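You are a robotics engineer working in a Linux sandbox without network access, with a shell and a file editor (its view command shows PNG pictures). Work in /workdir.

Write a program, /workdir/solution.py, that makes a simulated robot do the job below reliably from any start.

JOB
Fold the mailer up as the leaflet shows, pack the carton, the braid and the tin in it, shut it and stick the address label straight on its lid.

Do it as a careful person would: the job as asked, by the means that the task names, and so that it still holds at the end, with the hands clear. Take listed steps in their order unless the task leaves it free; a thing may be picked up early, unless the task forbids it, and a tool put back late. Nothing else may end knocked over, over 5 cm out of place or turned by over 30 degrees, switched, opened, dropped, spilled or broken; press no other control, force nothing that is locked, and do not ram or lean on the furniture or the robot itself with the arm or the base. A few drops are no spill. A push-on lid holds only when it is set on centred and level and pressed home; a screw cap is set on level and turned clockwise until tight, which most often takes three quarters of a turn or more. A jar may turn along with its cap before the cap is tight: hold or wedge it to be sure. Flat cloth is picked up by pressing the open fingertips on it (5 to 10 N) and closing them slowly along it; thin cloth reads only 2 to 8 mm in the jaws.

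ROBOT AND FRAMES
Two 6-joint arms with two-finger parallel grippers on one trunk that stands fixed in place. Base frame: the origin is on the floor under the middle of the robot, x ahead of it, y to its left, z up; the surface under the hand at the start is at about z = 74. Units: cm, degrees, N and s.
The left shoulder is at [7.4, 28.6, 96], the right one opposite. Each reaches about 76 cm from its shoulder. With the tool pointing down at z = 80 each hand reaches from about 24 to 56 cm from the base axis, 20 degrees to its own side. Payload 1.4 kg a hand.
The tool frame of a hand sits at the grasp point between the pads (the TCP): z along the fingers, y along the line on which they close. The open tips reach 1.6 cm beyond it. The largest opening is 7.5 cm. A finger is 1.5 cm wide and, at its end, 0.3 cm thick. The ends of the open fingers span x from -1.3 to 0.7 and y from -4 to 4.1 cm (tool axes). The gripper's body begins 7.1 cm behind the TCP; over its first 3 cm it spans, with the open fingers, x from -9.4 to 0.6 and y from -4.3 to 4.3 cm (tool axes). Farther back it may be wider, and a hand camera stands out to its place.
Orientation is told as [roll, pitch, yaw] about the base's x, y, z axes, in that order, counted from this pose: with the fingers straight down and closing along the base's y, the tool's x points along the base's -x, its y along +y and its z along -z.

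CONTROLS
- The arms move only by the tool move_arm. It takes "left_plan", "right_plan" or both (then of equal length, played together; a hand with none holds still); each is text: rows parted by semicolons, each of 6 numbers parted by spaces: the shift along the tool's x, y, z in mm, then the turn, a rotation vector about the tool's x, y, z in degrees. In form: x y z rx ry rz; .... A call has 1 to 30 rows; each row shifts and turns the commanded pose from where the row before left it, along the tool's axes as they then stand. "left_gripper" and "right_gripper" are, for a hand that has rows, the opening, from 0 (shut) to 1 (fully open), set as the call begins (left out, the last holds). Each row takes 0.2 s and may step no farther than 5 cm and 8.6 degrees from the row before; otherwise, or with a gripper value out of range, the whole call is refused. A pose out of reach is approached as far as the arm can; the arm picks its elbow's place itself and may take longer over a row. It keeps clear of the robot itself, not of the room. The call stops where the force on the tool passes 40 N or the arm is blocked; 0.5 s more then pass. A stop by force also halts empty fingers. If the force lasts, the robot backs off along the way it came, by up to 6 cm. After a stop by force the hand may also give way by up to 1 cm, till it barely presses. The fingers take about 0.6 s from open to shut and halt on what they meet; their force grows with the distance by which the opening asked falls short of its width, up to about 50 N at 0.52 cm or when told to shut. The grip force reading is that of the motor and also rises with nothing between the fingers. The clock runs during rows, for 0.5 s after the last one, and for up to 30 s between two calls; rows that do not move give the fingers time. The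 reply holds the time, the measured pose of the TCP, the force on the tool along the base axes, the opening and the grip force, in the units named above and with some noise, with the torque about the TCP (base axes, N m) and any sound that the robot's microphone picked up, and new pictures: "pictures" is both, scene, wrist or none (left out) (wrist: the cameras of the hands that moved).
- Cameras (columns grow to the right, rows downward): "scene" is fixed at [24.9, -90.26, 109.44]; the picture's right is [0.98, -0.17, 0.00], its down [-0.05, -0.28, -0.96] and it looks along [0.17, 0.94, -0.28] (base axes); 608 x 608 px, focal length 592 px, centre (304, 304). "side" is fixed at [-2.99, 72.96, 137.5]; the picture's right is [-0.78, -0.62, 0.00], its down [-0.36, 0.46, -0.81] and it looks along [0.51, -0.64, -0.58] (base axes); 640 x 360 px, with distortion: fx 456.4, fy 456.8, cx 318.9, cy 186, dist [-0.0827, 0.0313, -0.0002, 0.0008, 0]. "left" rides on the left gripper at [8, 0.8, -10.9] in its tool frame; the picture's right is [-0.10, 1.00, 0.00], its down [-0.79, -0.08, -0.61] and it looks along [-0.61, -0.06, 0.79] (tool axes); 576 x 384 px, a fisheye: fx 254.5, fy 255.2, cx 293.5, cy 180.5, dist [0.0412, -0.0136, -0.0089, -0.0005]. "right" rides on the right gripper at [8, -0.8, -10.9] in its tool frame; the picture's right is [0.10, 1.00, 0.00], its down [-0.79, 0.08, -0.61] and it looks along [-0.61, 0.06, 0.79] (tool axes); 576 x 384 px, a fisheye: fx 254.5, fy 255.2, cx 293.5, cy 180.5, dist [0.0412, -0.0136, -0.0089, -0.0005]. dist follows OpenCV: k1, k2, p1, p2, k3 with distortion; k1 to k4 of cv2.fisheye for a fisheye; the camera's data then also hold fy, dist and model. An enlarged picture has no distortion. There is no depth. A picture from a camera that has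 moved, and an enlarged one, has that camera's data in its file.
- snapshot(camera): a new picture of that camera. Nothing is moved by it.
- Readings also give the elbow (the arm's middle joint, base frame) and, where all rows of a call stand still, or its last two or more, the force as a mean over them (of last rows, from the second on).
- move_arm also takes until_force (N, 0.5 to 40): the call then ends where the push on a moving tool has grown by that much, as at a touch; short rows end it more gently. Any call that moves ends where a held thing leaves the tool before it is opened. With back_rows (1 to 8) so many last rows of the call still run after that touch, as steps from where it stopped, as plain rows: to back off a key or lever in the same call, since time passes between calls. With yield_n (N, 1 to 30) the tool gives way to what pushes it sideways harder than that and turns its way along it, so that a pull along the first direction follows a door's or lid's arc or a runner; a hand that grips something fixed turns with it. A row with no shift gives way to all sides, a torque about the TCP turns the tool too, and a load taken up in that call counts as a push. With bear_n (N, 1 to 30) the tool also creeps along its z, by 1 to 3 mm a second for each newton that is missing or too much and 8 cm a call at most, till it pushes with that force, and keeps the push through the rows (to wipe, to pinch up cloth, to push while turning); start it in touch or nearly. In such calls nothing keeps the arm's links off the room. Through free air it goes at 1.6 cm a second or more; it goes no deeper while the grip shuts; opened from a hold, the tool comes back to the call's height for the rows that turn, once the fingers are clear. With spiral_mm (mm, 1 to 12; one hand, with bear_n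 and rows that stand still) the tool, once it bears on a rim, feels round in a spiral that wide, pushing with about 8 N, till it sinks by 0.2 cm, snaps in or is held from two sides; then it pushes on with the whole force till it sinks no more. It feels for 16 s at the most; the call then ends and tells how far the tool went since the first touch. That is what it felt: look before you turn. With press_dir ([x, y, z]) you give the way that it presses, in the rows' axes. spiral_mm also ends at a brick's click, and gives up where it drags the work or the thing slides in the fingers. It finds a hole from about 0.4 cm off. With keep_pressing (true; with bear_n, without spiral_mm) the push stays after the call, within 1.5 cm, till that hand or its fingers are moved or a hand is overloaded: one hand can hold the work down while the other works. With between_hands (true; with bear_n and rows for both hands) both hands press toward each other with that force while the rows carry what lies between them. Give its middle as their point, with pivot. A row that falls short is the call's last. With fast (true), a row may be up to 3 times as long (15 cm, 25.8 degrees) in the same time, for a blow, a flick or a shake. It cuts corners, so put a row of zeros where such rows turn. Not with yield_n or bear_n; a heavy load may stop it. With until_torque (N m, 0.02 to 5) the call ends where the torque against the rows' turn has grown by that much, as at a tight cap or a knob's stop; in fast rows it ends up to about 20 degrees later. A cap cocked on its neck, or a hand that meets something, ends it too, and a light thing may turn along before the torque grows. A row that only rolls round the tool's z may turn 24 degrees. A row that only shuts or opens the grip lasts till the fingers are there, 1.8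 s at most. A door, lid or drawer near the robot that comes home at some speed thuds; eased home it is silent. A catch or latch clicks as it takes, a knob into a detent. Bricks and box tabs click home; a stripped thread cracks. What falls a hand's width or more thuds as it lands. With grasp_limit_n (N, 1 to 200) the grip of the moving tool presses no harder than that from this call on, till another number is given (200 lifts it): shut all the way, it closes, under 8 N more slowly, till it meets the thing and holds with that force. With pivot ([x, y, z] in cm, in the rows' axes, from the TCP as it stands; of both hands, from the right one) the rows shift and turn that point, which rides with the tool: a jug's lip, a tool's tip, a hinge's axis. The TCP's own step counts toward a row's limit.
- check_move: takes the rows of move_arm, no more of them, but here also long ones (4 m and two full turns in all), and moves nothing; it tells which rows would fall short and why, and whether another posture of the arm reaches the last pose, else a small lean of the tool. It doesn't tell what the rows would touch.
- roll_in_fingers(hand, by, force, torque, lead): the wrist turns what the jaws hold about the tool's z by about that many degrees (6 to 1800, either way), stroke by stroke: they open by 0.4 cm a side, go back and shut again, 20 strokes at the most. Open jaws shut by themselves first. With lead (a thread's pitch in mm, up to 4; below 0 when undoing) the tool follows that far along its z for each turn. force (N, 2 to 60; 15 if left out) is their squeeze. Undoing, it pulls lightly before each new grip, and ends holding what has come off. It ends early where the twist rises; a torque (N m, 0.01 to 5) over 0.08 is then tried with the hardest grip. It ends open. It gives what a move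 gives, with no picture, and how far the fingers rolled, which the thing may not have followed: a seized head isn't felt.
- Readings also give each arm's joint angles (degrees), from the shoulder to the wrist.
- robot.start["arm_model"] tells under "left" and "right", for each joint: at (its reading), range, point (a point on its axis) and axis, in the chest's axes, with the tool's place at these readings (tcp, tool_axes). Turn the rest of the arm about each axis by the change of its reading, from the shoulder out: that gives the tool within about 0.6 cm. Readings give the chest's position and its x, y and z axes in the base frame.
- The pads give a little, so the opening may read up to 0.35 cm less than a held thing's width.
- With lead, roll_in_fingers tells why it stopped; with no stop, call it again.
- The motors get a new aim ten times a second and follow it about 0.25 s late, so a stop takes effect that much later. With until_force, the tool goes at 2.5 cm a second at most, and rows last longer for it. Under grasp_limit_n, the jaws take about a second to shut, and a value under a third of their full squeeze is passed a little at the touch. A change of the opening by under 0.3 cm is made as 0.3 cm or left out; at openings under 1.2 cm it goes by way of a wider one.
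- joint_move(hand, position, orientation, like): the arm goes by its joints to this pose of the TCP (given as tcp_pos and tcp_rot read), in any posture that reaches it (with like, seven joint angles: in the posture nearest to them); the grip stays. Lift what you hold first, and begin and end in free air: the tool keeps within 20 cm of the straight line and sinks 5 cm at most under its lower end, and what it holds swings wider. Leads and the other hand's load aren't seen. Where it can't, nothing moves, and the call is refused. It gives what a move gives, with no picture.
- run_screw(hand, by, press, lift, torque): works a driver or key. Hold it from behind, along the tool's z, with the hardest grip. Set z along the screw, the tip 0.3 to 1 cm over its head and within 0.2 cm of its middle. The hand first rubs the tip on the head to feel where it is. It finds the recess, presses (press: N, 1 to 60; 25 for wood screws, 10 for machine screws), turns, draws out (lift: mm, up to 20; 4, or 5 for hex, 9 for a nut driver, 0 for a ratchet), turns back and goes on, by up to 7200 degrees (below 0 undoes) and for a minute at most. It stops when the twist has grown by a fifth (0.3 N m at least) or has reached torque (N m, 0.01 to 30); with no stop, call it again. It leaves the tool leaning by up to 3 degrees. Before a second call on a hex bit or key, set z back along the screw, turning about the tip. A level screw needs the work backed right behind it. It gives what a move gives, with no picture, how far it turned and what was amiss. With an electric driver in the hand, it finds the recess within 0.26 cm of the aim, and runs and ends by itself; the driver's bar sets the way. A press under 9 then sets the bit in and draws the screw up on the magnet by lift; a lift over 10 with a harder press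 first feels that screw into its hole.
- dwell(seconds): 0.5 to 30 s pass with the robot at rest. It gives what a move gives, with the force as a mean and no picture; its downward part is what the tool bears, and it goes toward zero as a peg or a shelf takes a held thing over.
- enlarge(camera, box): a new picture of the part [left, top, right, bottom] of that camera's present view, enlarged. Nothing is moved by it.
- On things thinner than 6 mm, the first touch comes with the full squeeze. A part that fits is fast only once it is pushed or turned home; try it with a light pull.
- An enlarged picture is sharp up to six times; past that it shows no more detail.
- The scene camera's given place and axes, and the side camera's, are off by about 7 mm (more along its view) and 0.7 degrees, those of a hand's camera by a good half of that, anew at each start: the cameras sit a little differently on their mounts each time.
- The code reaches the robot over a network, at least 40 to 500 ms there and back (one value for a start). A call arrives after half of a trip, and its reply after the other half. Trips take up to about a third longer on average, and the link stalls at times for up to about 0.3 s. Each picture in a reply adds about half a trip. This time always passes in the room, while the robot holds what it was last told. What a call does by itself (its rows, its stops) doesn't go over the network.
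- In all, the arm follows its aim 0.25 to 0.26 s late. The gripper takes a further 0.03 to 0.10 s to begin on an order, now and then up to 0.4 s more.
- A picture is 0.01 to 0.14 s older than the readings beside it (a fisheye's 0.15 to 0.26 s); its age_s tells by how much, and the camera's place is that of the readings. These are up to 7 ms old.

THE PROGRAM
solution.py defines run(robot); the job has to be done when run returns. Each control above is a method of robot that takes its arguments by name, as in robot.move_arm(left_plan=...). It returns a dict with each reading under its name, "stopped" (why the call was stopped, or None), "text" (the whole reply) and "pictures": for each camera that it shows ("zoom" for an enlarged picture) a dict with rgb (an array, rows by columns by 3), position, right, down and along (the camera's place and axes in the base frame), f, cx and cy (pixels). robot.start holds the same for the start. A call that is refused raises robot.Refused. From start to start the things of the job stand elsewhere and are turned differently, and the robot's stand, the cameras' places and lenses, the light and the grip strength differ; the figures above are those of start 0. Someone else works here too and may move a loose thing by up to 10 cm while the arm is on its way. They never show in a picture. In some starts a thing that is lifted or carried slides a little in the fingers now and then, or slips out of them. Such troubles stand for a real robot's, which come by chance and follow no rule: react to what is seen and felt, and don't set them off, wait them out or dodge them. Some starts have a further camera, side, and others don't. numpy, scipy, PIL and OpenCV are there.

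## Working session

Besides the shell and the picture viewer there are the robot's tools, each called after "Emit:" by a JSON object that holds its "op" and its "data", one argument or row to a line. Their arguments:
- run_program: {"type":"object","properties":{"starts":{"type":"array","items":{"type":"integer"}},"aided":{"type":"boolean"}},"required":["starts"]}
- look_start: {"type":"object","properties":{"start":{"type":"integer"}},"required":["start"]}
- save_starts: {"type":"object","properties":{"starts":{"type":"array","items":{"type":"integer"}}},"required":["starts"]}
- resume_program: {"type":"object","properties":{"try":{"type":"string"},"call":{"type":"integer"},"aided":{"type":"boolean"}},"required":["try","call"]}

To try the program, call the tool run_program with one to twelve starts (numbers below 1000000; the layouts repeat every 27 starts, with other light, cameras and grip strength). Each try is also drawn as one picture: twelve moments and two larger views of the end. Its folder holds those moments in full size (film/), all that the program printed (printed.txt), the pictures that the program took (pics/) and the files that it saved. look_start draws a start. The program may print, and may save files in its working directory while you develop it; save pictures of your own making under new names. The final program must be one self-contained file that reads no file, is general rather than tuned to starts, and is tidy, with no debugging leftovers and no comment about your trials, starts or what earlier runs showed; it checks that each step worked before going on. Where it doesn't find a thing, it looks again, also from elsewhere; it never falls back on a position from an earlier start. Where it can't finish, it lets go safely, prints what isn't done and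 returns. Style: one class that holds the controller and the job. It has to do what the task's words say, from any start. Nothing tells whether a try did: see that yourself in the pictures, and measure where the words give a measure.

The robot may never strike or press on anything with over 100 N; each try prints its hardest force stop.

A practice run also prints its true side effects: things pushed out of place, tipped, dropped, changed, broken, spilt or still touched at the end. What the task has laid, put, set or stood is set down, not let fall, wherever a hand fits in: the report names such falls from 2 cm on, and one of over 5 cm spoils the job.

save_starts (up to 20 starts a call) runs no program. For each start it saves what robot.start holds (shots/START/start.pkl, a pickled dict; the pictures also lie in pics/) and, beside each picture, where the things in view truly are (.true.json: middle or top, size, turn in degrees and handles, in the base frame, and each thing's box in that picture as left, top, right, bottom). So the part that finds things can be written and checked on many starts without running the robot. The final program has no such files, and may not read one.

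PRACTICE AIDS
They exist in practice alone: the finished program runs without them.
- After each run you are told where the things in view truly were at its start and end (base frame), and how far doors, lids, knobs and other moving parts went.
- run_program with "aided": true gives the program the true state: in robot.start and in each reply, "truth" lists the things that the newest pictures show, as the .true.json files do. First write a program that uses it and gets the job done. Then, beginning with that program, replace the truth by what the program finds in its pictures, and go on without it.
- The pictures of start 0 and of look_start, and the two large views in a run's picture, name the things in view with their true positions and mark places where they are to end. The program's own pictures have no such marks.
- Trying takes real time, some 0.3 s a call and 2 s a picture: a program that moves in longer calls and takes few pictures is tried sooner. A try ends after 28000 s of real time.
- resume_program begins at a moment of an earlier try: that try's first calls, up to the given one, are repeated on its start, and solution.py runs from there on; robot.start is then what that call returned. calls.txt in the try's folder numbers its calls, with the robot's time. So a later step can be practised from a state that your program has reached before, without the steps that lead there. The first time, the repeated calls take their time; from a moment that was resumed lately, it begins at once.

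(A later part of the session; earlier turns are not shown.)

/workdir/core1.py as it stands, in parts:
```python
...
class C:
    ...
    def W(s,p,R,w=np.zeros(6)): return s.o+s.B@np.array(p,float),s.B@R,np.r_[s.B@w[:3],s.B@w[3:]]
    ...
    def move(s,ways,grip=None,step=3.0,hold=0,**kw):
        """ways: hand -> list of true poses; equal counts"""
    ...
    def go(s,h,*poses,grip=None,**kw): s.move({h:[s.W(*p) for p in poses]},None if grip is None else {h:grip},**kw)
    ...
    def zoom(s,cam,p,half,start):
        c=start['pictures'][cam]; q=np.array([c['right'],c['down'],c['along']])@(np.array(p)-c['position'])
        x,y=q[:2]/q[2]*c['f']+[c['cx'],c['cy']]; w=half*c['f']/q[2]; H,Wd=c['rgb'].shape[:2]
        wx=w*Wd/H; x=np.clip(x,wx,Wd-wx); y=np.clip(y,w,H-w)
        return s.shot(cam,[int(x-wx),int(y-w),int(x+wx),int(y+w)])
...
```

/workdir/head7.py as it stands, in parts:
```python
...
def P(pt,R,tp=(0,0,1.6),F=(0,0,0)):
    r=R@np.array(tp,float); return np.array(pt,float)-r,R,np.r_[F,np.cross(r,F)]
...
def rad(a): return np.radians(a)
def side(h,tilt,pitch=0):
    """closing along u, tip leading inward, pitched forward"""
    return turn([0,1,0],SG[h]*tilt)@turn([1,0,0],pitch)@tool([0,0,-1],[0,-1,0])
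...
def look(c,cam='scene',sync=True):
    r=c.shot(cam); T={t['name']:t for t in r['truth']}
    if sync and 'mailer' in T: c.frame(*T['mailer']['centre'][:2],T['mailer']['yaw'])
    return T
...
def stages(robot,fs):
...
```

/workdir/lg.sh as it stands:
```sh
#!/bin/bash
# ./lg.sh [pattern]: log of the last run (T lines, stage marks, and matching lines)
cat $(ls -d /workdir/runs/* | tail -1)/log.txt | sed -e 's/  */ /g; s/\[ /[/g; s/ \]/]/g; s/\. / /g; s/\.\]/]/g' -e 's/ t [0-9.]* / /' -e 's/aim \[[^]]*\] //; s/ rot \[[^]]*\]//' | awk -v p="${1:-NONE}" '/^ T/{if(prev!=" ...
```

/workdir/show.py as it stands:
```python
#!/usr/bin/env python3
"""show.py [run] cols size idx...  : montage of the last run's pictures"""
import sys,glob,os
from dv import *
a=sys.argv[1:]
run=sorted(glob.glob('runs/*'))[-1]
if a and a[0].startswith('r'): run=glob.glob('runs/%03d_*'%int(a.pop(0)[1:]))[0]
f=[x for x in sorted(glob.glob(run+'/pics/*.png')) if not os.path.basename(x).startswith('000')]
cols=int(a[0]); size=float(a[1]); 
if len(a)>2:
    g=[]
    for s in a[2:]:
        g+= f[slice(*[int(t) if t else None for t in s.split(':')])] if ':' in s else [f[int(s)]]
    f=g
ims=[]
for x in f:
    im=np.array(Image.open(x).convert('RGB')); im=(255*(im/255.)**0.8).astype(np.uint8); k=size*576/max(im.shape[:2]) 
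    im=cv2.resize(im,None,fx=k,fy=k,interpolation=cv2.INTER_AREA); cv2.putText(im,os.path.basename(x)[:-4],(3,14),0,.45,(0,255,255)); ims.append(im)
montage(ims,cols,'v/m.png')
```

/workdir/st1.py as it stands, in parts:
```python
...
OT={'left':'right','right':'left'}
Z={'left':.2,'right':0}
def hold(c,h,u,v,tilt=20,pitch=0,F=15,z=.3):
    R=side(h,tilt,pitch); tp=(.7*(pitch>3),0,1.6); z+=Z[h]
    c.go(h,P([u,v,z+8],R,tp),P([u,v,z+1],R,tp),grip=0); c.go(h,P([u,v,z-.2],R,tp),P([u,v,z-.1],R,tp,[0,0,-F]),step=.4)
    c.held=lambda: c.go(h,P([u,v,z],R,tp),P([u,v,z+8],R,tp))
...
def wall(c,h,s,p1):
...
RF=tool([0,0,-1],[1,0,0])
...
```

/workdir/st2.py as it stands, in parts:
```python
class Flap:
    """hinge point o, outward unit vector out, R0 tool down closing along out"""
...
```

```bash
cd /workdir; ./lg.sh | sed 's/[lr]be=[0-9.]* //g; s/lfe=[0-9.]* //'; python3 show.py 3 .75 -7:
```

```text
== fw2 from call 100
106 r err [0.43 -0.69 0.43] F [4 -10 -5] g 0.25 
 T fw=16.6 low=4.5 rfe=85.5 riw=51.2 rwt=2.9 [[39.0, 3.2, 74.9], -86.0, 5]
109 r err [0.04 -0.09 -0.16] F [0 -2 -1] g 3.04 
 T fw=1.4 low=0.5 rfe=88.5 riw=50.2 row=0.3 [[39.0, 3.4, 74.1], -87.0, 0]
112 r err [-0.13 0.61 0.42] F [1 -1 -2] g 3.04 
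 T fw=1.4 low=0.5 rfe=88.5 row=0.3 rwt=2.1 [[39.0, 3.4, 74.1], -87.0, 0]
114 r err [-0.44 0.98 0.69] F [3 -2 1] g 3.04 
 T fw=1.4 low=0.5 rfe=88.5 row=0.3 rwt=2.1 [[39.0, 3.4, 74.1], -87.0, 0]
116 r err [-0.04 -0.15 -0.01] F [0 -1 -3] g 3.04 
 T fw=1.4 low=0.5 rfe=88.5 row=0.3 [[39.0, 3.4, 74.1], -87.0, 0]
== sroll2 from call 120
124 r err [0.28 -0.07 -0.2] F [1 3 -2] g 0.0 
 T fw=1.4 low=0.5 rfe=88.5 riw=50.2 row=0.3 rwt=2.1 [[39.0, 3.4, 74.1], -87.0, 0]
126 r err [0.13 0.04 -0.18] F [1 -3 2] g 0.0 
 T fw=1.4 low=0.5 rfe=88.5 riw=90.6 row=6.8 rwt=8.6 [[39.0, 3.4, 74.1], -87.0, 0]
 T fw=1.4 low=0.5 rfe=88.5 riw=90.6 row=6.8 rwt=8.6 [[39.0, 3.4, 74.1], -87.0, 0]
129 r err [-0.01 -0.25 0.07] F [1 -1 0] g 0.0 
 T fw=1.4 low=0.5 rfe=88.5 riw=52.0 rwt=1.3 [[39.0, 3.4, 74.1], -87.0, 0]
 T fw=1.4 low=0.5 rfe=88.5 riw=52.0 rwt=1.3 [[39.0, 3.4, 74.1], -87.0, 0]
132 r err [0.1 -0.2 0.12] F [1 -3 -1] g 0.0 
 T fw=1.4 low=0.5 rfe=88.5 riw=52.0 [[39.0, 3.4, 74.1], -87.0, 0]
 T fw=1.4 low=0.5 rfe=88.5 riw=52.0 [[39.0, 3.4, 74.1], -87.0, 0]
== end at call 135
real 82.73302435874939
```

View /workdir/v/m.png

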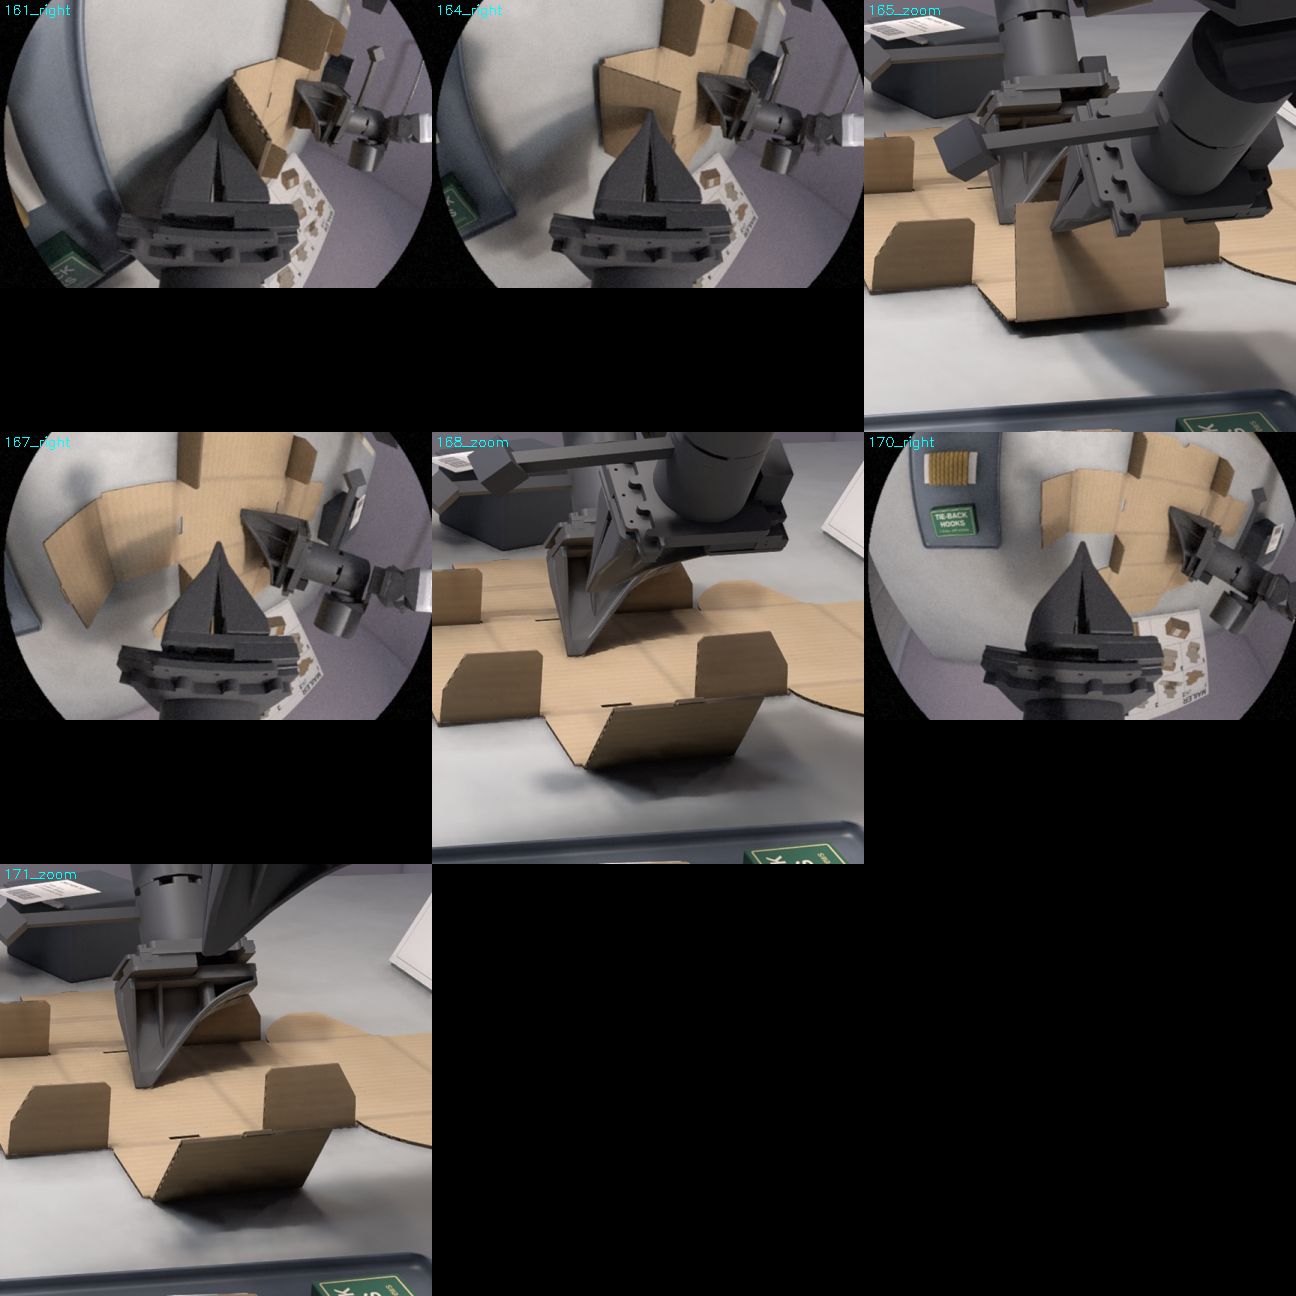

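```bash
cd /workdir
cat >> st2.py <<'E'
def pin(c,h,u,v,tilt=30,pitch=0,F=20,z=.3):
    hold(c,h,u,v,tilt,pitch,F,z); R=side(h,tilt,pitch); tp=(.7*(pitch>3),0,1.6)
    c.pin=lambda w:P([u,v,z+Z[h]-.1],R,tp,[-.8*w[0],-.8*w[1],-F])
def work(c,h,*poses,grip=None,**kw):
    c.move({h:[c.W(*p) for p in poses],OT[h]:[c.W(*c.pin(p[2])) for p in poses]},None if grip is None else {h:grip},**kw)
def bite2(c,fl,f=13,top=30,t=4,tilt=8,pre=14,n=3):
    h=fl.h; edge=fl.edge; z=Z[h]
    pose=lambda *a,**k: fl.pose(*a,**{'tilt':tilt,**k})
    c.go(h,pose(0,edge+.4,z0=9),pose(0,edge+.4,z0=1.2),grip=fl.gap/7.5)
    c.go(h,pose(0,edge+.4,z0=z),pose(0,edge+.4,z0=z,dn=pre),step=.3)
    work(c,h,pose(0,edge,f,z0=z,dn=pre*.7),step=.3,hold=1)
    work(c,h,pose(0,edge,f,z0=z,dn=0),*[pose(a,edge,f,t=t) for a in np.linspace(0,top,n+1)[1:]],step=3); look(c,h,0)
    work(c,h,pose(top,edge,3,t=t),pose(top-4,edge+1.2),pose(0,edge+.8,z0=1.5)); look(c,h)
def fw3(c):
    c.go('right',P([14,-12,14],RF)); look(c,'right'); pin(c,'left',-2,-2.5,32,F=20); look(c,'right')
    fl=Flap('right',[4,-5.15,0],[0,-1,0],7.25,RF); pose=fl.pose; e=7.25; bite2(c,fl)
    work(c,'right',pose(2,e+.7,tilt=20),pose(2,e-.4,tilt=20),*[pose(a,e-.9,tilt=20,t=4) for a in (12,20,35,50)],step=1); look(c,'right',0)
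    work(c,'right',pose(70,6.2,tilt=20,t=4),pose(90,6.2,tilt=20,t=4),step=1,hold=3); look(c,'right',0)
    work(c,'right',pose(60,6.4,tilt=20),pose(35,6.8,tilt=20),pose(35,9,tilt=15),pose(60,14)); look(c,'right')
    c.go('right',P([16,-2,14],side('right',10)))
    c.held()
def sroll3(c):
    h='right'; v=-1.5; look(c,h); pin(c,'left',0,0,35,F=18)
    def pose(u,z,tilt,gap=0,F=(0,0,0)): return P([u,v,z],side(h,tilt),(0,0,1.6),F)
    pol=lambda a,r,tilt,F=(0,0,0): pose(9.33+r*np.cos(rad(a)),.15+r*np.sin(rad(a)),tilt,F=F)
    c.go(h,pose(25.5,10,40),pose(25.5,1.5,40),grip=0); c.go(h,pose(25,.6,45),pose(22.5,.6,45),step=1); look(c,h,0)
    c.go(h,*[pol(a,13,45) for a in (10,20,30,45)],step=1.5); look(c,h,0)
    c.go(h,*[pol(a,12.8,35) for a in (60,75,90)],step=1.5); look(c,h,0); zoom(c,'scene',(10,0,5),14)
    c.go(h,*[pol(a,13,35) for a in (70,50,35)],pol(35,18,30),pol(60,20,10),step=2); look(c,h,0); zoom(c,'scene',(10,0,5),14); c.held()
E
cat core1.py head7.py st1.py st2.py - > solution.py <<'E'
def run(robot): stages(robot,[drag,fears,bears,froot,sbite,fw3,sroll3])
E
```

```text
(no output)
```

Emit:
{"op": "resume_program", "data": {
  "try": "029_start7",
  "call": 89,
  "aided": true
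}}

```text
start 7: the program ran to its end; ended at 244 s after 37 calls; force stops 0; side effects: none; picture: runs/031_start7/film.png
truly, at the start (base frame, cm): mailer middle [33.7, 1.6, 74.1], turned -82.0 degrees; carton middle [42.6, -32.0, 75.2], turned 92.0 degrees; mailer inside top [34.1, 1.6, 74.3], turned -82.0 degrees; braid middle [34.4, -31.8, 75.2], turned 85.0 degrees; tin middle [26.1, -31.6, 75.2], turned 97.0 degrees; address label middle [36.9, 37.2, 81.5], turned -68.0 degrees; mailer front wall middle [25.0, 0.4, 74.1], turned to -0.0 degrees (shut 90.0, open 0.0); mailer left front ear middle [23.7, 11.6, 74.1], turned to -0.0 degrees (shut 90.0, open 0.0); mailer left outer wall middle [32.0, 14.5, 74.1], turned to -0.0 degrees (shut 90.0, open 0.0); mailer left wall top middle [31.5, 18.4, 74.1], turned to 0.0 degrees (shut 90.0, open 0.0); mailer right front ear middle [26.6, -10.7, 74.1], turned to -0.0 degrees (shut 90.0, open 0.0); mailer right wall top middle [36.0, -15.3, 74.1], turned to 0.0 degrees (shut 90.0, open 0.0); mailer right inner wall middle [36.5, -19.1, 74.1], turned to 0.0 degrees (shut 90.0, open 0.0); mailer back wall middle [42.5, 2.7, 74.1], turned to -0.0 degrees (shut 90.0, open 0.0); mailer right outer wall middle [35.4, -11.3, 74.1], turned to -0.0 degrees (shut 90.0, open 0.0); mailer left back ear middle [40.8, 13.9, 74.1], turned to 0.0 degrees (shut 90.0, open 0.0)
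truly, at the end (base frame, cm): mailer middle [38.9, 3.5, 74.1], turned -84.0 degrees; carton middle [42.6, -32.0, 75.2], turned 92.0 degrees; mailer inside top [39.3, 3.6, 74.3], turned -84.0 degrees; braid middle [34.4, -31.8, 75.2], turned 85.0 degrees; tin middle [26.1, -31.6, 75.2], turned 97.0 degrees; address label middle [36.9, 37.2, 81.5], turned -68.0 degrees; mailer front wall middle [30.8, 2.7, 76.1], turned to 32.6 degrees (shut 90.0, open 0.0); mailer left front ear middle [31.2, 11.9, 78.0], turned to 86.9 degrees (shut 90.0, open 0.0); mailer right inner wall middle [40.8, -14.6, 81.3], turned to 15.3 degrees (shut 90.0, open 0.0); mailer right front ear middle [33.0, -6.0, 78.0], turned to 92.6 degrees (shut 90.0, open 0.0); mailer back wall middle [47.7, 4.4, 74.1], turned to -0.0 degrees (shut 90.0, open 0.0); mailer left back ear middle [46.6, 13.4, 76.4], turned to 90.1 degrees (shut 90.0, open 0.0); mailer right wall top middle [40.5, -12.1, 78.4], turned to 1.3 degrees (shut 90.0, open 0.0); mailer right outer wall middle [40.2, -8.8, 76.2], turned to 33.6 degrees (shut 90.0, open 0.0); mailer right back ear middle [48.5, -4.5, 76.4], turned to 90.1 degrees (shut 90.0, open 0.0); mailer left outer wall middle [37.6, 16.5, 74.2], turned to 0.0 degrees (shut 90.0, open 0.0)
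truly, parts that move: mailer front wall turns from 90 (shut) to 0 (open) degrees: -0 at the start, -0 to 67.2 on the way, 32.6 at the end; mailer left front ear turns from 90 (shut) to 0 (open) degrees: -0 at the start, -0 to 93.2 on the way, 86.9 at the end; mailer left outer wall turns from 90 (shut) to 0 (open) degrees: -0 at the start, -0 to 0.1 on the way, 0 at the end; mailer left wall top turns from 90 (shut) to 0 (open) degrees: 0 at the start, 0 to 0 on the way, 0 at the end; mailer right front ear turns from 90 (shut) to 0 (open) degrees: -0 at the start, -0 to 136 on the way, 92.6 at the end; mailer right wall top turns from 90 (shut) to 0 (open) degrees: 0 at the start, -1 to 11.2 on the way, 1.3 at the end; mailer right inner wall turns from 90 (shut) to 0 (open) degrees: 0 at the start, 0 to 35.7 on the way, 15.3 at the end; mailer back wall turns from 90 (shut) to 0 (open) degrees: -0 at the start, -0 to -0 on the way, -0 at the end
```

```bash
cd /workdir; ./lg.sh | sed 's/[lr]be=[0-9.]* //g; s/lfe=[0-9.]* //'; python3 show.py 2 .75 -4:
```

```text
== fw3 from call 89
90 r err [-0.04 -0.09 -0.09] F [-1 0 -2] g 4.54 
 T rfe=92.7 riw=12.9 rwt=-1.0 [[38.5, 3.4, 74.1], -90.0, 0]
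93 l err [-0.57 -0.43 -0.64] F [-2 2 27] g 0.0 
 T rfe=92.7 [[38.5, 3.4, 74.1], -90.0, 0]
98 l err [-0.52 -1.29 -1.05] F [-7 8 30] g 0.0 
 T fw=27.3 rfe=92.7 rwt=-1.0 [[38.4, 3.4, 74.1], -89.0, 0]
100 l err [-0.45 -0.61 -0.61] F [-4 1 28] g 0.0 
 T fw=7.9 rfe=92.7 rwt=-1.0 [[38.4, 3.4, 74.1], -89.0, 0]
102 l err [-0.53 -0.81 -0.79] F [-7 4 27] g 0.0 
 T fw=46.9 rfe=92.7 rwt=-1.0 [[38.4, 3.3, 74.1], -89.0, 0]
104 l err [-0.55 -0.51 -0.79] F [-4 9 26] g 0.0 
 T fw=67.2 rfe=92.6 rwt=-1.0 [[38.9, 3.5, 74.1], -84.0, 0]
106 l err [-0.55 -0.25 -0.65] F [-2 1 28] g 0.0 
 T fw=32.6 rfe=92.6 [[38.9, 3.5, 74.1], -84.0, 0]
== sroll3 from call 110
 T fw=32.6 rfe=92.6 riw=12.9 rwt=-1.0 [[38.9, 3.5, 74.1], -84.0, 0]
115 r err [1.05 0.07 -0.52] F [13 3 5] g 0.0 
 T fw=32.6 rfe=92.6 riw=12.8 rwt=-0.9 [[38.9, 3.5, 74.1], -84.0, 0]
117 r err [0.36 0 -0.14] F [2 3 -1] g 0.0 
 T fw=32.6 rfe=92.6 riw=25.9 row=29.7 rwt=8.0 [[38.9, 3.5, 74.1], -84.0, 0]
119 r err [0.16 -0.26 -0.03] F [1 -4 1] g 0.0 
 T fw=32.6 rfe=92.6 riw=26.4 row=75.1 rwt=8.3 [[38.9, 3.5, 74.1], -84.0, 0]
 T fw=32.6 rfe=92.6 riw=26.3 row=75.1 rwt=8.3 [[38.9, 3.5, 74.1], -84.0, 0]
122 r err [0.13 -0.23 -0.18] F [1 -3 -1] g 0.0 
 T fw=32.6 rfe=92.6 riw=15.3 row=33.6 rwt=1.3 [[38.9, 3.5, 74.1], -84.0, 0]
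 T fw=32.6 rfe=92.6 riw=15.3 row=33.6 rwt=1.3 [[38.9, 3.5, 74.1], -84.0, 0]
== end at call 126
real 91.88955020904541
```

View /workdir/v/m.png

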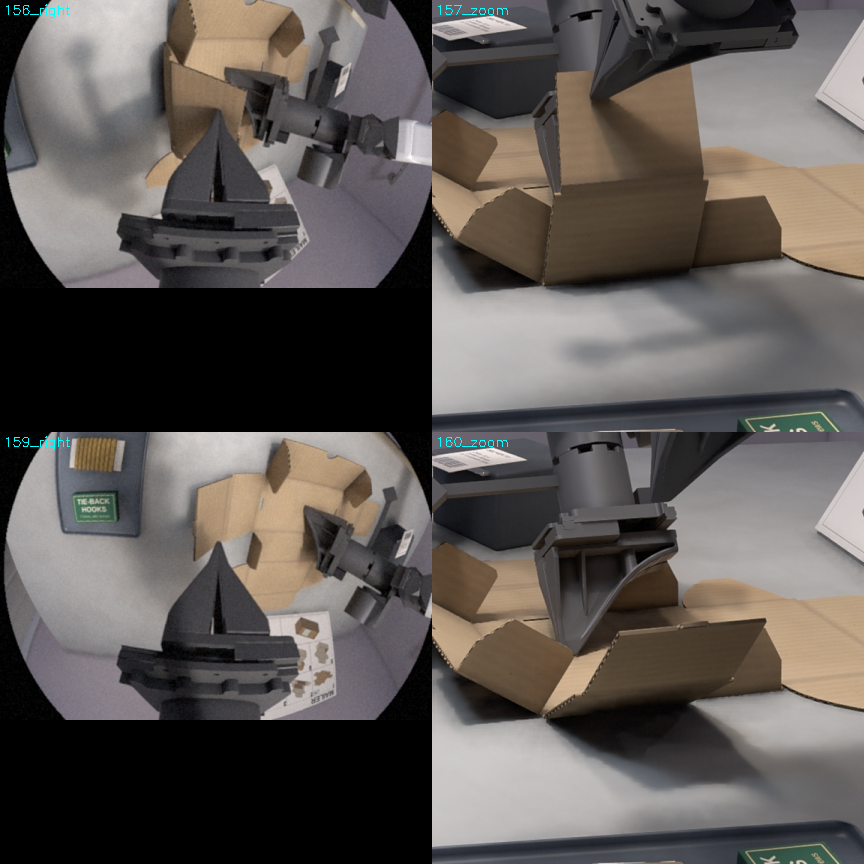

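```bash
cd /workdir
cat >> st2.py <<'E'
def sroll4(c):
    h='right'; v=-1.5; look(c,h); pin(c,'left',-2,1,30,F=18); G=6.5
    def pose(u,z,tilt,gap=G):
        R=side(h,tilt); return P([u,v,z],R,(0,-np.sign(R[0,1])*(gap/2+.1),1.6))
    pol=lambda a,r,*k,o=(9.33,.15): pose(o[0]+r*np.cos(rad(a)),o[1]+r*np.sin(rad(a)),*k)
    c.go(h,pol(50,20,30),pol(30,17,35),grip=G/7.5)
    c.go(h,pol(30,13,35),pol(45,13,35),pol(60,13,30),pol(75,12.8,25),pol(90,12.8,20),pol(100,12.6,15),step=1.5); look(c,h,0)
    for A in ((120,140,160),(180,200)):
        c.go(h,*[pol(a,4.8,(180-a)/6*(a<180),o=(9.2,7.6)) for a in A],step=1); look(c,h,0); zoom(c,'scene',(6,0,5),12)
    c.go(h,pose(4.8,4,0),step=1); look(c,h,0)
    R=side(h,0)
    c.go(h,P([8.6,v,5],R),grip=3/7.5,hold=3); look(c,h,0); zoom(c,'scene',(6,0,5),12)
    c.go(h,P([9,v,4.5],R),grip=0,hold=8,grasp_limit_n=20); look(c,h,0); zoom(c,'scene',(6,0,5),12)
    c.go(h,P([9,v,4.5],R),grip=.4,hold=3,grasp_limit_n=200); c.go(h,P([9,v,12],R)); look(c,h,0); zoom(c,'scene',(6,0,5),12); zoom(c,'side',(6,0,5),12); c.held()
E
cat core1.py head7.py st1.py st2.py - > solution.py <<'E'
def run(robot): stages(robot,[drag,fears,bears,froot,sbite,fw3,sroll3,sroll4])
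E
```

```text
(no output)
```

Emit:
{"op": "resume_program", "data": {
  "try": "031_start7",
  "call": 126,
  "aided": true
}}

```text
start 7: the program ran to its end; ended at 269 s after 27 calls; force stops 0; side effects: parcel right inner is still touched; picture: runs/032_start7/film.png
truly, at the start (base frame, cm): mailer middle [33.7, 1.6, 74.1], turned -82.0 degrees; carton middle [42.6, -32.0, 75.2], turned 92.0 degrees; mailer inside top [34.1, 1.6, 74.3], turned -82.0 degrees; braid middle [34.4, -31.8, 75.2], turned 85.0 degrees; tin middle [26.1, -31.6, 75.2], turned 97.0 degrees; address label middle [36.9, 37.2, 81.5], turned -68.0 degrees; mailer front wall middle [25.0, 0.4, 74.1], turned to -0.0 degrees (shut 90.0, open 0.0); mailer left front ear middle [23.7, 11.6, 74.1], turned to -0.0 degrees (shut 90.0, open 0.0); mailer left outer wall middle [32.0, 14.5, 74.1], turned to -0.0 degrees (shut 90.0, open 0.0); mailer left wall top middle [31.5, 18.4, 74.1], turned to 0.0 degrees (shut 90.0, open 0.0); mailer right front ear middle [26.6, -10.7, 74.1], turned to -0.0 degrees (shut 90.0, open 0.0); mailer right wall top middle [36.0, -15.3, 74.1], turned to 0.0 degrees (shut 90.0, open 0.0); mailer right inner wall middle [36.5, -19.1, 74.1], turned to 0.0 degrees (shut 90.0, open 0.0); mailer back wall middle [42.5, 2.7, 74.1], turned to -0.0 degrees (shut 90.0, open 0.0); mailer right outer wall middle [35.4, -11.3, 74.1], turned to -0.0 degrees (shut 90.0, open 0.0); mailer left back ear middle [40.8, 13.9, 74.1], turned to 0.0 degrees (shut 90.0, open 0.0)
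truly, at the end (base frame, cm): mailer middle [38.9, 3.5, 74.2], turned -84.0 degrees; carton middle [42.6, -32.0, 75.2], turned 92.0 degrees; mailer inside top [39.3, 3.6, 74.3], turned -84.0 degrees; braid middle [34.4, -31.8, 75.2], turned 85.0 degrees; tin middle [26.1, -31.6, 75.2], turned 97.0 degrees; address label middle [36.9, 37.2, 81.5], turned -68.0 degrees; mailer right inner wall middle [39.7, -4.1, 85.5], turned to 14.7 degrees (shut 90.0, open 0.0); mailer right wall top middle [39.8, -5.3, 81.8], turned to 1.1 degrees (shut 90.0, open 0.0); mailer right outer wall middle [39.9, -5.5, 77.8], turned to 93.4 degrees (shut 90.0, open 0.0); mailer right front ear middle [32.5, -6.0, 77.7], turned to 93.3 degrees (shut 90.0, open 0.0); mailer left front ear middle [30.7, 11.8, 77.7], turned to 86.9 degrees (shut 90.0, open 0.0); mailer left back ear middle [46.6, 13.4, 76.4], turned to 90.1 degrees (shut 90.0, open 0.0); mailer front wall middle [30.5, 2.7, 75.7], turned to 25.0 degrees (shut 90.0, open 0.0); mailer back wall middle [47.7, 4.4, 74.2], turned to -0.0 degrees (shut 90.0, open 0.0); mailer left outer wall middle [37.6, 16.5, 74.2], turned to 0.0 degrees (shut 90.0, open 0.0); mailer right back ear middle [48.5, -4.5, 76.4], turned to 90.1 degrees (shut 90.0, open 0.0)
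truly, parts that move: mailer front wall turns from 90 (shut) to 0 (open) degrees: -0 at the start, -0 to 67.2 on the way, 25 at the end; mailer left front ear turns from 90 (shut) to 0 (open) degrees: -0 at the start, -0 to 93.2 on the way, 86.9 at the end; mailer left outer wall turns from 90 (shut) to 0 (open) degrees: -0 at the start, -0 to 0.1 on the way, 0 at the end; mailer left wall top turns from 90 (shut) to 0 (open) degrees: 0 at the start, 0 to 0 on the way, 0 at the end; mailer right front ear turns from 90 (shut) to 0 (open) degrees: -0 at the start, -0 to 146.8 on the way, 93.3 at the end; mailer right wall top turns from 90 (shut) to 0 (open) degrees: 0 at the start, -1 to 13.9 on the way, 1.1 at the end; mailer right inner wall turns from 90 (shut) to 0 (open) degrees: 0 at the start, 0 to 26.4 on the way, 14.7 at the end; mailer back wall turns from 90 (shut) to 0 (open) degrees: -0 at the start, -0 to -0 on the way, -0 at the end
```

```bash
cd /workdir; ./lg.sh 'lick|sound' | sed 's/[lr]be=[0-9.]* //g; s/lfe=[0-9.]* //'; python3 show.py 3 .7 3 5 8 10 12 13
```

```text
== sroll4 from call 126
 T fw=32.6 rfe=92.6 riw=15.3 row=33.6 rwt=1.3 [[38.9, 3.5, 74.1], -84.0, 0]
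131 r err [0.21 -0.01 0.11] F [3 -6 -1] g 6.46 
 T fw=32.6 rfe=92.6 riw=22.1 row=88.3 rwt=5.7 [[38.9, 3.5, 74.1], -84.0, 0]
133 r err [0.03 -0.09 0.26] F [4 -5 2] g 6.46 
 T fw=32.4 rfe=112.4 riw=22.8 row=108.9 rwt=6.5 [[38.9, 3.5, 74.1], -84.0, 0]
 T fw=32.4 rfe=112.4 riw=22.8 row=108.9 rwt=6.5 [[38.9, 3.5, 74.1], -84.0, 0]
136 r err [-0.08 -0.07 0.39] F [-0 -0 4] g 6.48 
 T fw=29.5 rfe=142.4 riw=15.8 row=127.8 rwt=2.6 [[38.9, 3.5, 74.1], -84.0, 0]
 T fw=29.5 rfe=142.4 riw=15.8 row=127.8 rwt=2.6 [[38.9, 3.5, 74.1], -84.0, 0]
139 r err [-0.96 -0.14 1.26] F [-0 0 17] g 6.48 
 T fw=23.1 rfe=146.6 riw=15.8 row=135.4 rwt=13.2 [[38.9, 3.5, 74.1], -84.0, 0]
141 r err [0.03 -0.06 0.12] F [0 0 1] g 2.98 
 T fw=22.8 rfe=122.4 riw=15.0 row=117.4 rwt=0.3 [[38.9, 3.5, 74.1], -84.0, 0]
 T fw=22.9 rfe=122.4 riw=15.0 row=117.4 rwt=0.3 [[38.9, 3.5, 74.1], -84.0, 0]
144 r err [0.2 -0.05 0.28] F [2 -4 0] g 0.0 
 T fw=24.4 rfe=100.7 riw=15.3 row=100.1 rwt=1.7 [[38.9, 3.5, 74.1], -84.0, 0]
 T fw=24.4 rfe=100.7 riw=15.3 row=100.1 rwt=1.7 [[38.9, 3.5, 74.1], -84.0, 0]
148 r err [0.39 0.06 -0.1] F [0 -1 -2] g 3.0 
 T fw=25.0 rfe=93.6 riw=14.7 row=93.6 rwt=1.0 [[38.9, 3.5, 74.1], -84.0, 0]
 T fw=25.0 rfe=93.6 riw=14.7 row=93.6 rwt=1.0 [[38.9, 3.5, 74.1], -84.0, 0]
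 T fw=25.0 rfe=93.6 riw=14.7 row=93.6 rwt=1.0 [[38.9, 3.5, 74.1], -84.0, 0]
== end at call 153
real 53.47834062576294
```

View /workdir/v/m.png

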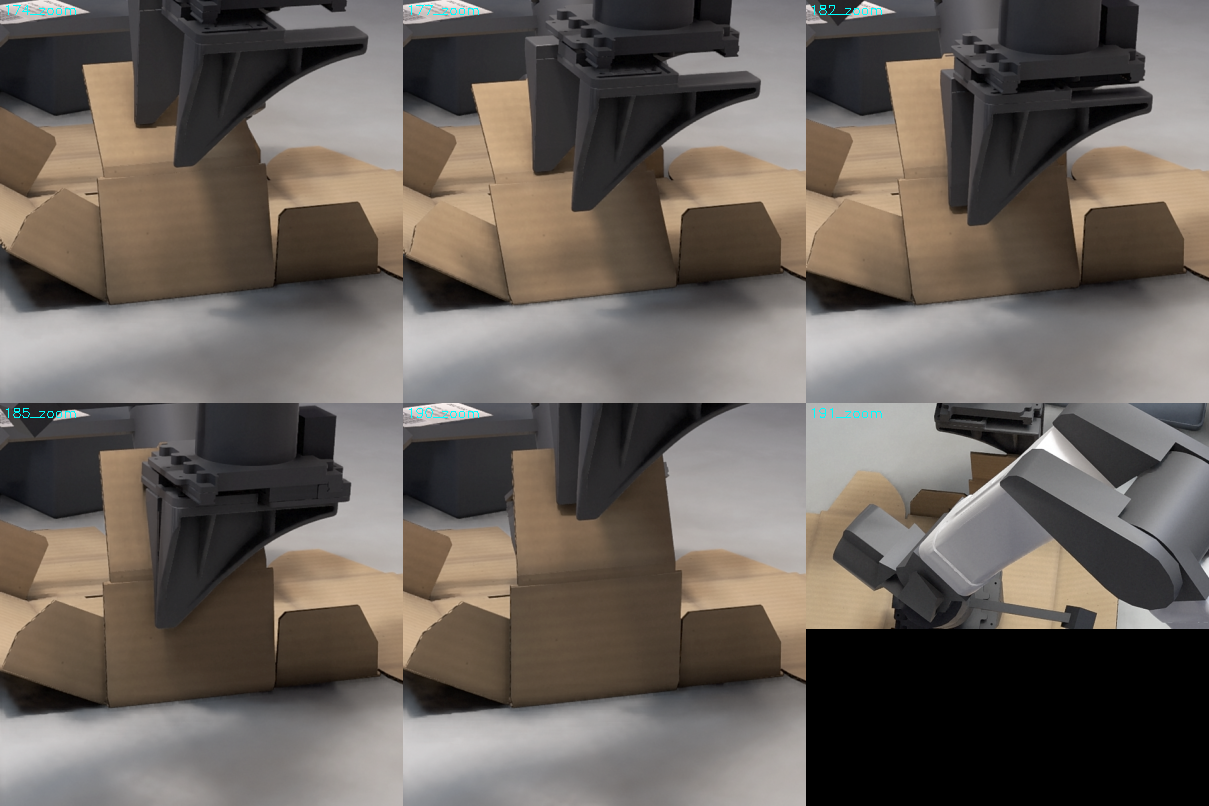

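```bash
cd /workdir
cat >> st2.py <<'E'
def screase2(c,top=100):
    h='right'; look(c,h); hold(c,'left',11,0,35,F=15); fl=Flap(h,[17.3,-2,0],[1,0,0],7,side(h,0)); pose=fl.pose
    c.go(h,pose(25,12,tilt=20),pose(15,8.4,tilt=20),pose(4,7.9,tilt=28),grip=.6); c.go(h,pose(6,6.5,tilt=28),*[pose(a,6,tilt=28) for a in (20,35,50,70,85,top)],step=1,hold=1); look(c,h,0)
    c.go(h,*[pose(a,6.3,tilt=28) for a in (80,60,30)],pose(30,10,tilt=20),step=2); look(c,h,0); c.held()
def sroll5(c):
    h='right'; v=-1.5; look(c,h); pin(c,'left',-2,1,30,F=18); G=6.5
    def pose(al,be,tilt,r=5.6,gap=G):
        R=side(h,tilt); al=rad(al); be=rad(be)+al
        return P([9.33+7.9*np.cos(al)+r*np.cos(be),v,.15+7.9*np.sin(al)+r*np.sin(be)],R,(0,-np.sign(R[0,1])*(gap/2+.1),1.6))
    c.go(h,pose(10,20,35,12),pose(0,20,35,8),grip=G/7.5)
    c.go(h,pose(0,25,35,6),pose(0,45,35),pose(5,70,35),pose(20,70,35),pose(40,70,30),step=1.5); look(c,h,0)
    c.go(h,pose(60,70,20),pose(75,70,10),pose(88,72,5,5.3),step=1.5); look(c,h,0); zoom(c,'scene',(6,0,5),12)
    for A in ((90,105),(120,135)):
        c.go(h,*[pose(88,a,0,5.3) for a in A],step=1); look(c,h,0); zoom(c,'scene',(6,0,5),12)
    R=side(h,0)
    c.go(h,P([8.6,v,5],R),grip=3/7.5,hold=3); look(c,h,0); zoom(c,'scene',(6,0,5),12)
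    c.go(h,P([9,v,4.5],R),grip=0,hold=8,grasp_limit_n=20); look(c,h,0); zoom(c,'scene',(6,0,5),12)
    c.go(h,P([9,v,4.5],R),grip=.4,hold=3,grasp_limit_n=200); c.go(h,P([9,v,14],R)); look(c,h,0); zoom(c,'scene',(6,0,5),12); c.held()
E
cat core1.py head7.py st1.py st2.py - > solution.py <<'E'
def run(robot): stages(robot,[drag,fears,bears,froot,sbite,fw3,screase2,sroll5])
E
```

```text
(no output)
```

Emit:
{"op": "resume_program", "data": {
  "try": "031_start7",
  "call": 110,
  "aided": true
}}

```text
start 7: the program ran to its end; ended at 265 s after 37 calls; force stops 0; side effects: none; picture: runs/033_start7/film.png
truly, at the start (base frame, cm): mailer middle [33.7, 1.6, 74.1], turned -82.0 degrees; carton middle [42.6, -32.0, 75.2], turned 92.0 degrees; mailer inside top [34.1, 1.6, 74.3], turned -82.0 degrees; braid middle [34.4, -31.8, 75.2], turned 85.0 degrees; tin middle [26.1, -31.6, 75.2], turned 97.0 degrees; address label middle [36.9, 37.2, 81.5], turned -68.0 degrees; mailer front wall middle [25.0, 0.4, 74.1], turned to -0.0 degrees (shut 90.0, open 0.0); mailer left front ear middle [23.7, 11.6, 74.1], turned to -0.0 degrees (shut 90.0, open 0.0); mailer left outer wall middle [32.0, 14.5, 74.1], turned to -0.0 degrees (shut 90.0, open 0.0); mailer left wall top middle [31.5, 18.4, 74.1], turned to 0.0 degrees (shut 90.0, open 0.0); mailer right front ear middle [26.6, -10.7, 74.1], turned to -0.0 degrees (shut 90.0, open 0.0); mailer right wall top middle [36.0, -15.3, 74.1], turned to 0.0 degrees (shut 90.0, open 0.0); mailer right inner wall middle [36.5, -19.1, 74.1], turned to 0.0 degrees (shut 90.0, open 0.0); mailer back wall middle [42.5, 2.7, 74.1], turned to -0.0 degrees (shut 90.0, open 0.0); mailer right outer wall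 middle [35.4, -11.3, 74.1], turned to -0.0 degrees (shut 90.0, open 0.0); mailer left back ear middle [40.8, 13.9, 74.1], turned to 0.0 degrees (shut 90.0, open 0.0)
truly, at the end (base frame, cm): mailer middle [38.9, 3.5, 74.1], turned -84.0 degrees; carton middle [42.4, -30.6, 75.2], turned 95.0 degrees; mailer inside top [39.3, 3.5, 74.3], turned -84.0 degrees; braid middle [34.3, -30.9, 75.2], turned 85.0 degrees; tin middle [26.0, -30.7, 75.2], turned 97.0 degrees; address label middle [36.9, 37.2, 81.5], turned -68.0 degrees; mailer left front ear middle [31.2, 11.9, 78.0], turned to 86.9 degrees (shut 90.0, open 0.0); mailer front wall middle [30.8, 2.7, 76.1], turned to 32.6 degrees (shut 90.0, open 0.0); mailer left back ear middle [46.6, 13.3, 76.4], turned to 90.1 degrees (shut 90.0, open 0.0); mailer right front ear middle [33.0, -6.0, 78.0], turned to 92.6 degrees (shut 90.0, open 0.0); mailer back wall middle [47.7, 4.4, 74.1], turned to -0.0 degrees (shut 90.0, open 0.0); mailer left outer wall middle [37.6, 16.4, 74.2], turned to 0.0 degrees (shut 90.0, open 0.0); mailer right outer wall middle [40.3, -9.4, 74.2], turned to 0.5 degrees (shut 90.0, open 0.0); mailer right back ear middle [48.5, -4.5, 76.4], turned to 90.1 degrees (shut 90.0, open 0.0); mailer right inner wall middle [41.0, -16.4, 76.5], turned to 39.9 degrees (shut 90.0, open 0.0); mailer right wall top middle [40.7, -13.4, 74.2], turned to -0.6 degrees (shut 90.0, open 0.0)
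truly, parts that move: mailer front wall turns from 90 (shut) to 0 (open) degrees: -0 at the start, -0 to 67.2 on the way, 32.6 at the end; mailer left front ear turns from 90 (shut) to 0 (open) degrees: -0 at the start, -0 to 93.2 on the way, 86.9 at the end; mailer left outer wall turns from 90 (shut) to 0 (open) degrees: -0 at the start, -0 to 0.1 on the way, 0 at the end; mailer left wall top turns from 90 (shut) to 0 (open) degrees: 0 at the start, 0 to 0 on the way, 0 at the end; mailer right front ear turns from 90 (shut) to 0 (open) degrees: -0 at the start, -0 to 92.7 on the way, 92.6 at the end; mailer right wall top turns from 90 (shut) to 0 (open) degrees: 0 at the start, -1 to 13.6 on the way, -0.6 at the end; mailer right inner wall turns from 90 (shut) to 0 (open) degrees: 0 at the start, 0 to 81.9 on the way, 39.9 at the end; mailer back wall turns from 90 (shut) to 0 (open) degrees: -0 at the start, -0 to -0 on the way, -0 at the end
```

```bash
cd /workdir; ./lg.sh 'lick|sound' | sed 's/[lr]be=[0-9.]* //g; s/lfe=[0-9.]* //' | uniq; python3 show.py 3 .6 6 8 10 12 14 16
```

```text
== screase2 from call 110
 T fw=32.6 rfe=92.6 riw=12.9 rwt=-1.0 [[38.9, 3.5, 74.1], -84.0, 0]
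115 r err [0.37 -0.21 -0.18] F [2 2 0] g 4.54 
 T fw=32.6 rfe=92.6 riw=81.9 rwt=13.6 [[38.9, 3.5, 74.2], -84.0, 0]
117 r err [-0.09 -0.09 0.03] F [-1 -3 -1] g 4.54 
 T fw=32.6 rfe=92.6 riw=39.6 rwt=1.3 [[38.9, 3.5, 74.2], -84.0, 0]
== sroll5 from call 120
 T fw=32.6 rfe=92.6 riw=39.6 rwt=1.3 [[38.9, 3.5, 74.1], -84.0, 0]
125 r err [0.31 -0.06 -0.15] F [1 6 -2] g 6.54 
 T fw=32.6 rfe=92.6 riw=57.7 row=6.5 rwt=4.9 [[38.9, 3.5, 74.1], -84.0, 0]
127 r err [-0.08 0.06 0.18] F [3 -6 -1] g 6.54 
 T fw=32.6 rfe=92.6 row=0.5 rwt=-0.6 [[38.9, 3.5, 74.1], -84.0, 0]
130 r err [-0.01 -0 0.21] F [-0 2 0] g 6.54 
 T fw=32.6 rfe=92.6 riw=39.9 row=0.5 rwt=-0.6 [[38.9, 3.5, 74.1], -84.0, 0]
133 r err [-0.13 0.06 0.26] F [0 -0 1] g 6.54 
 T fw=32.6 rfe=92.6 riw=39.9 row=0.5 rwt=-0.6 [[38.9, 3.5, 74.1], -84.0, 0]
136 r err [0.08 -0.01 -0.03] F [1 1 -2] g 3.04 
 T fw=32.6 rfe=92.6 riw=39.9 row=0.5 rwt=-0.6 [[38.9, 3.5, 74.1], -84.0, 0]
139 r err [0.11 0.07 0.11] F [-0 -0 1] g 0.0 
 T fw=32.6 rfe=92.6 riw=39.9 row=0.5 rwt=-0.6 [[38.9, 3.5, 74.1], -84.0, 0]
143 r err [0.12 0.17 -0.29] F [1 -3 -3] g 3.0 
 T fw=32.6 rfe=92.6 riw=39.9 row=0.5 [[38.9, 3.5, 74.1], -84.0, 0]
== end at call 147
real 68.60168433189392
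```

View /workdir/v/m.png

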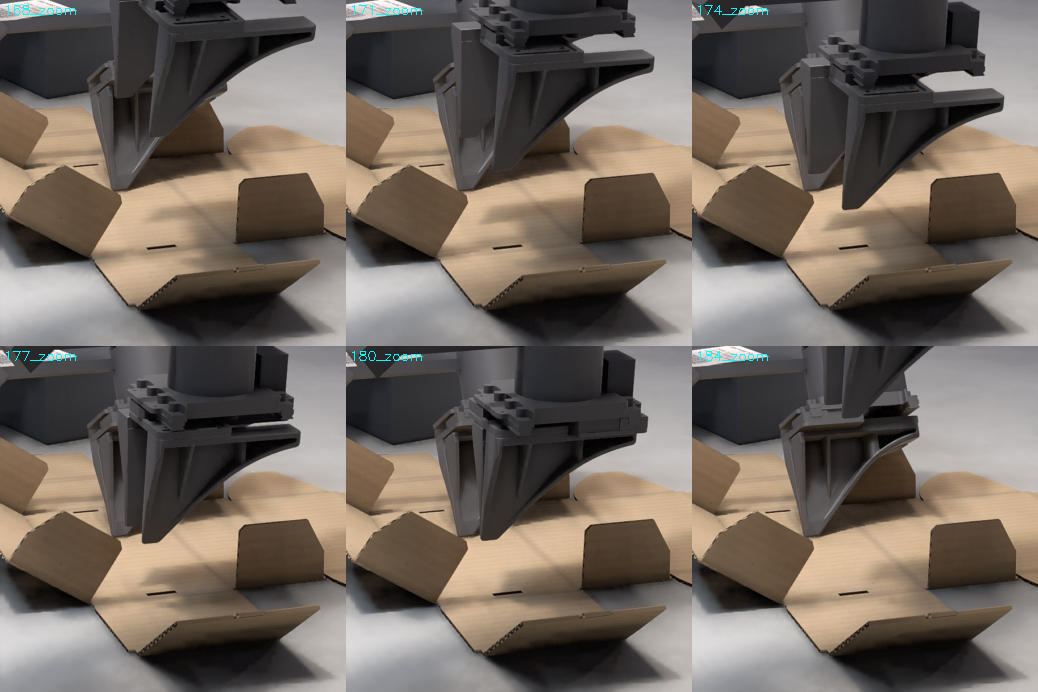

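```bash
cd /workdir
cat >> st2.py <<'E'
def screase3(c):
    h='right'; look(c,h); R=side('left',40)
    c.go('left',P([4,0,12],R),P([9,0,5],R),grip=0); c.go('left',P([12,0,2.2],R),P([12.5,0,.4],R),P([12.5,0,.4],R,F=[0,0,-12]),step=.6); look(c,h,0)
    fl=Flap(h,[17.3,-2,0],[1,0,0],7,side(h,0),gap=0); pose=fl.pose
    c.go(h,pose(45,13,tilt=20),pose(15,8.4,tilt=20),pose(4,7.9,tilt=40),grip=0); c.go(h,pose(6,6,tilt=40),*[pose(a,5.5,tilt=40) for a in (20,35,50,70,85,100)],step=1,hold=1); look(c,h,0)
    c.go('left',P([12.5,0,1],R),P([4,0,2],R),P([2,0,.4],R),P([2,0,.4],R,F=[0,0,-15]),step=1); look(c,h,0)
    c.go(h,*[pose(a,5.3,tilt=35) for a in (115,130,145,160)],pose(178,5.3,tilt=30,z0=.6,dn=3),step=1,hold=1); look(c,h,0); zoom(c,'scene',(10,0,5),12)
    c.go(h,*[pose(a,6,tilt=30,z0=.5) for a in (150,120,90,70,50)],pose(50,12,tilt=20),step=2); look(c,h,0); zoom(c,'scene',(10,0,5),12)
    c.go('left',P([2,0,1],R),P([-1,0,10],R))
E
cat core1.py head7.py st1.py st2.py - > solution.py <<'E'
def run(robot): stages(robot,[drag,fears,bears,froot,sbite,fw3,sroll3,screase3])
E
```

```text
(no output)
```

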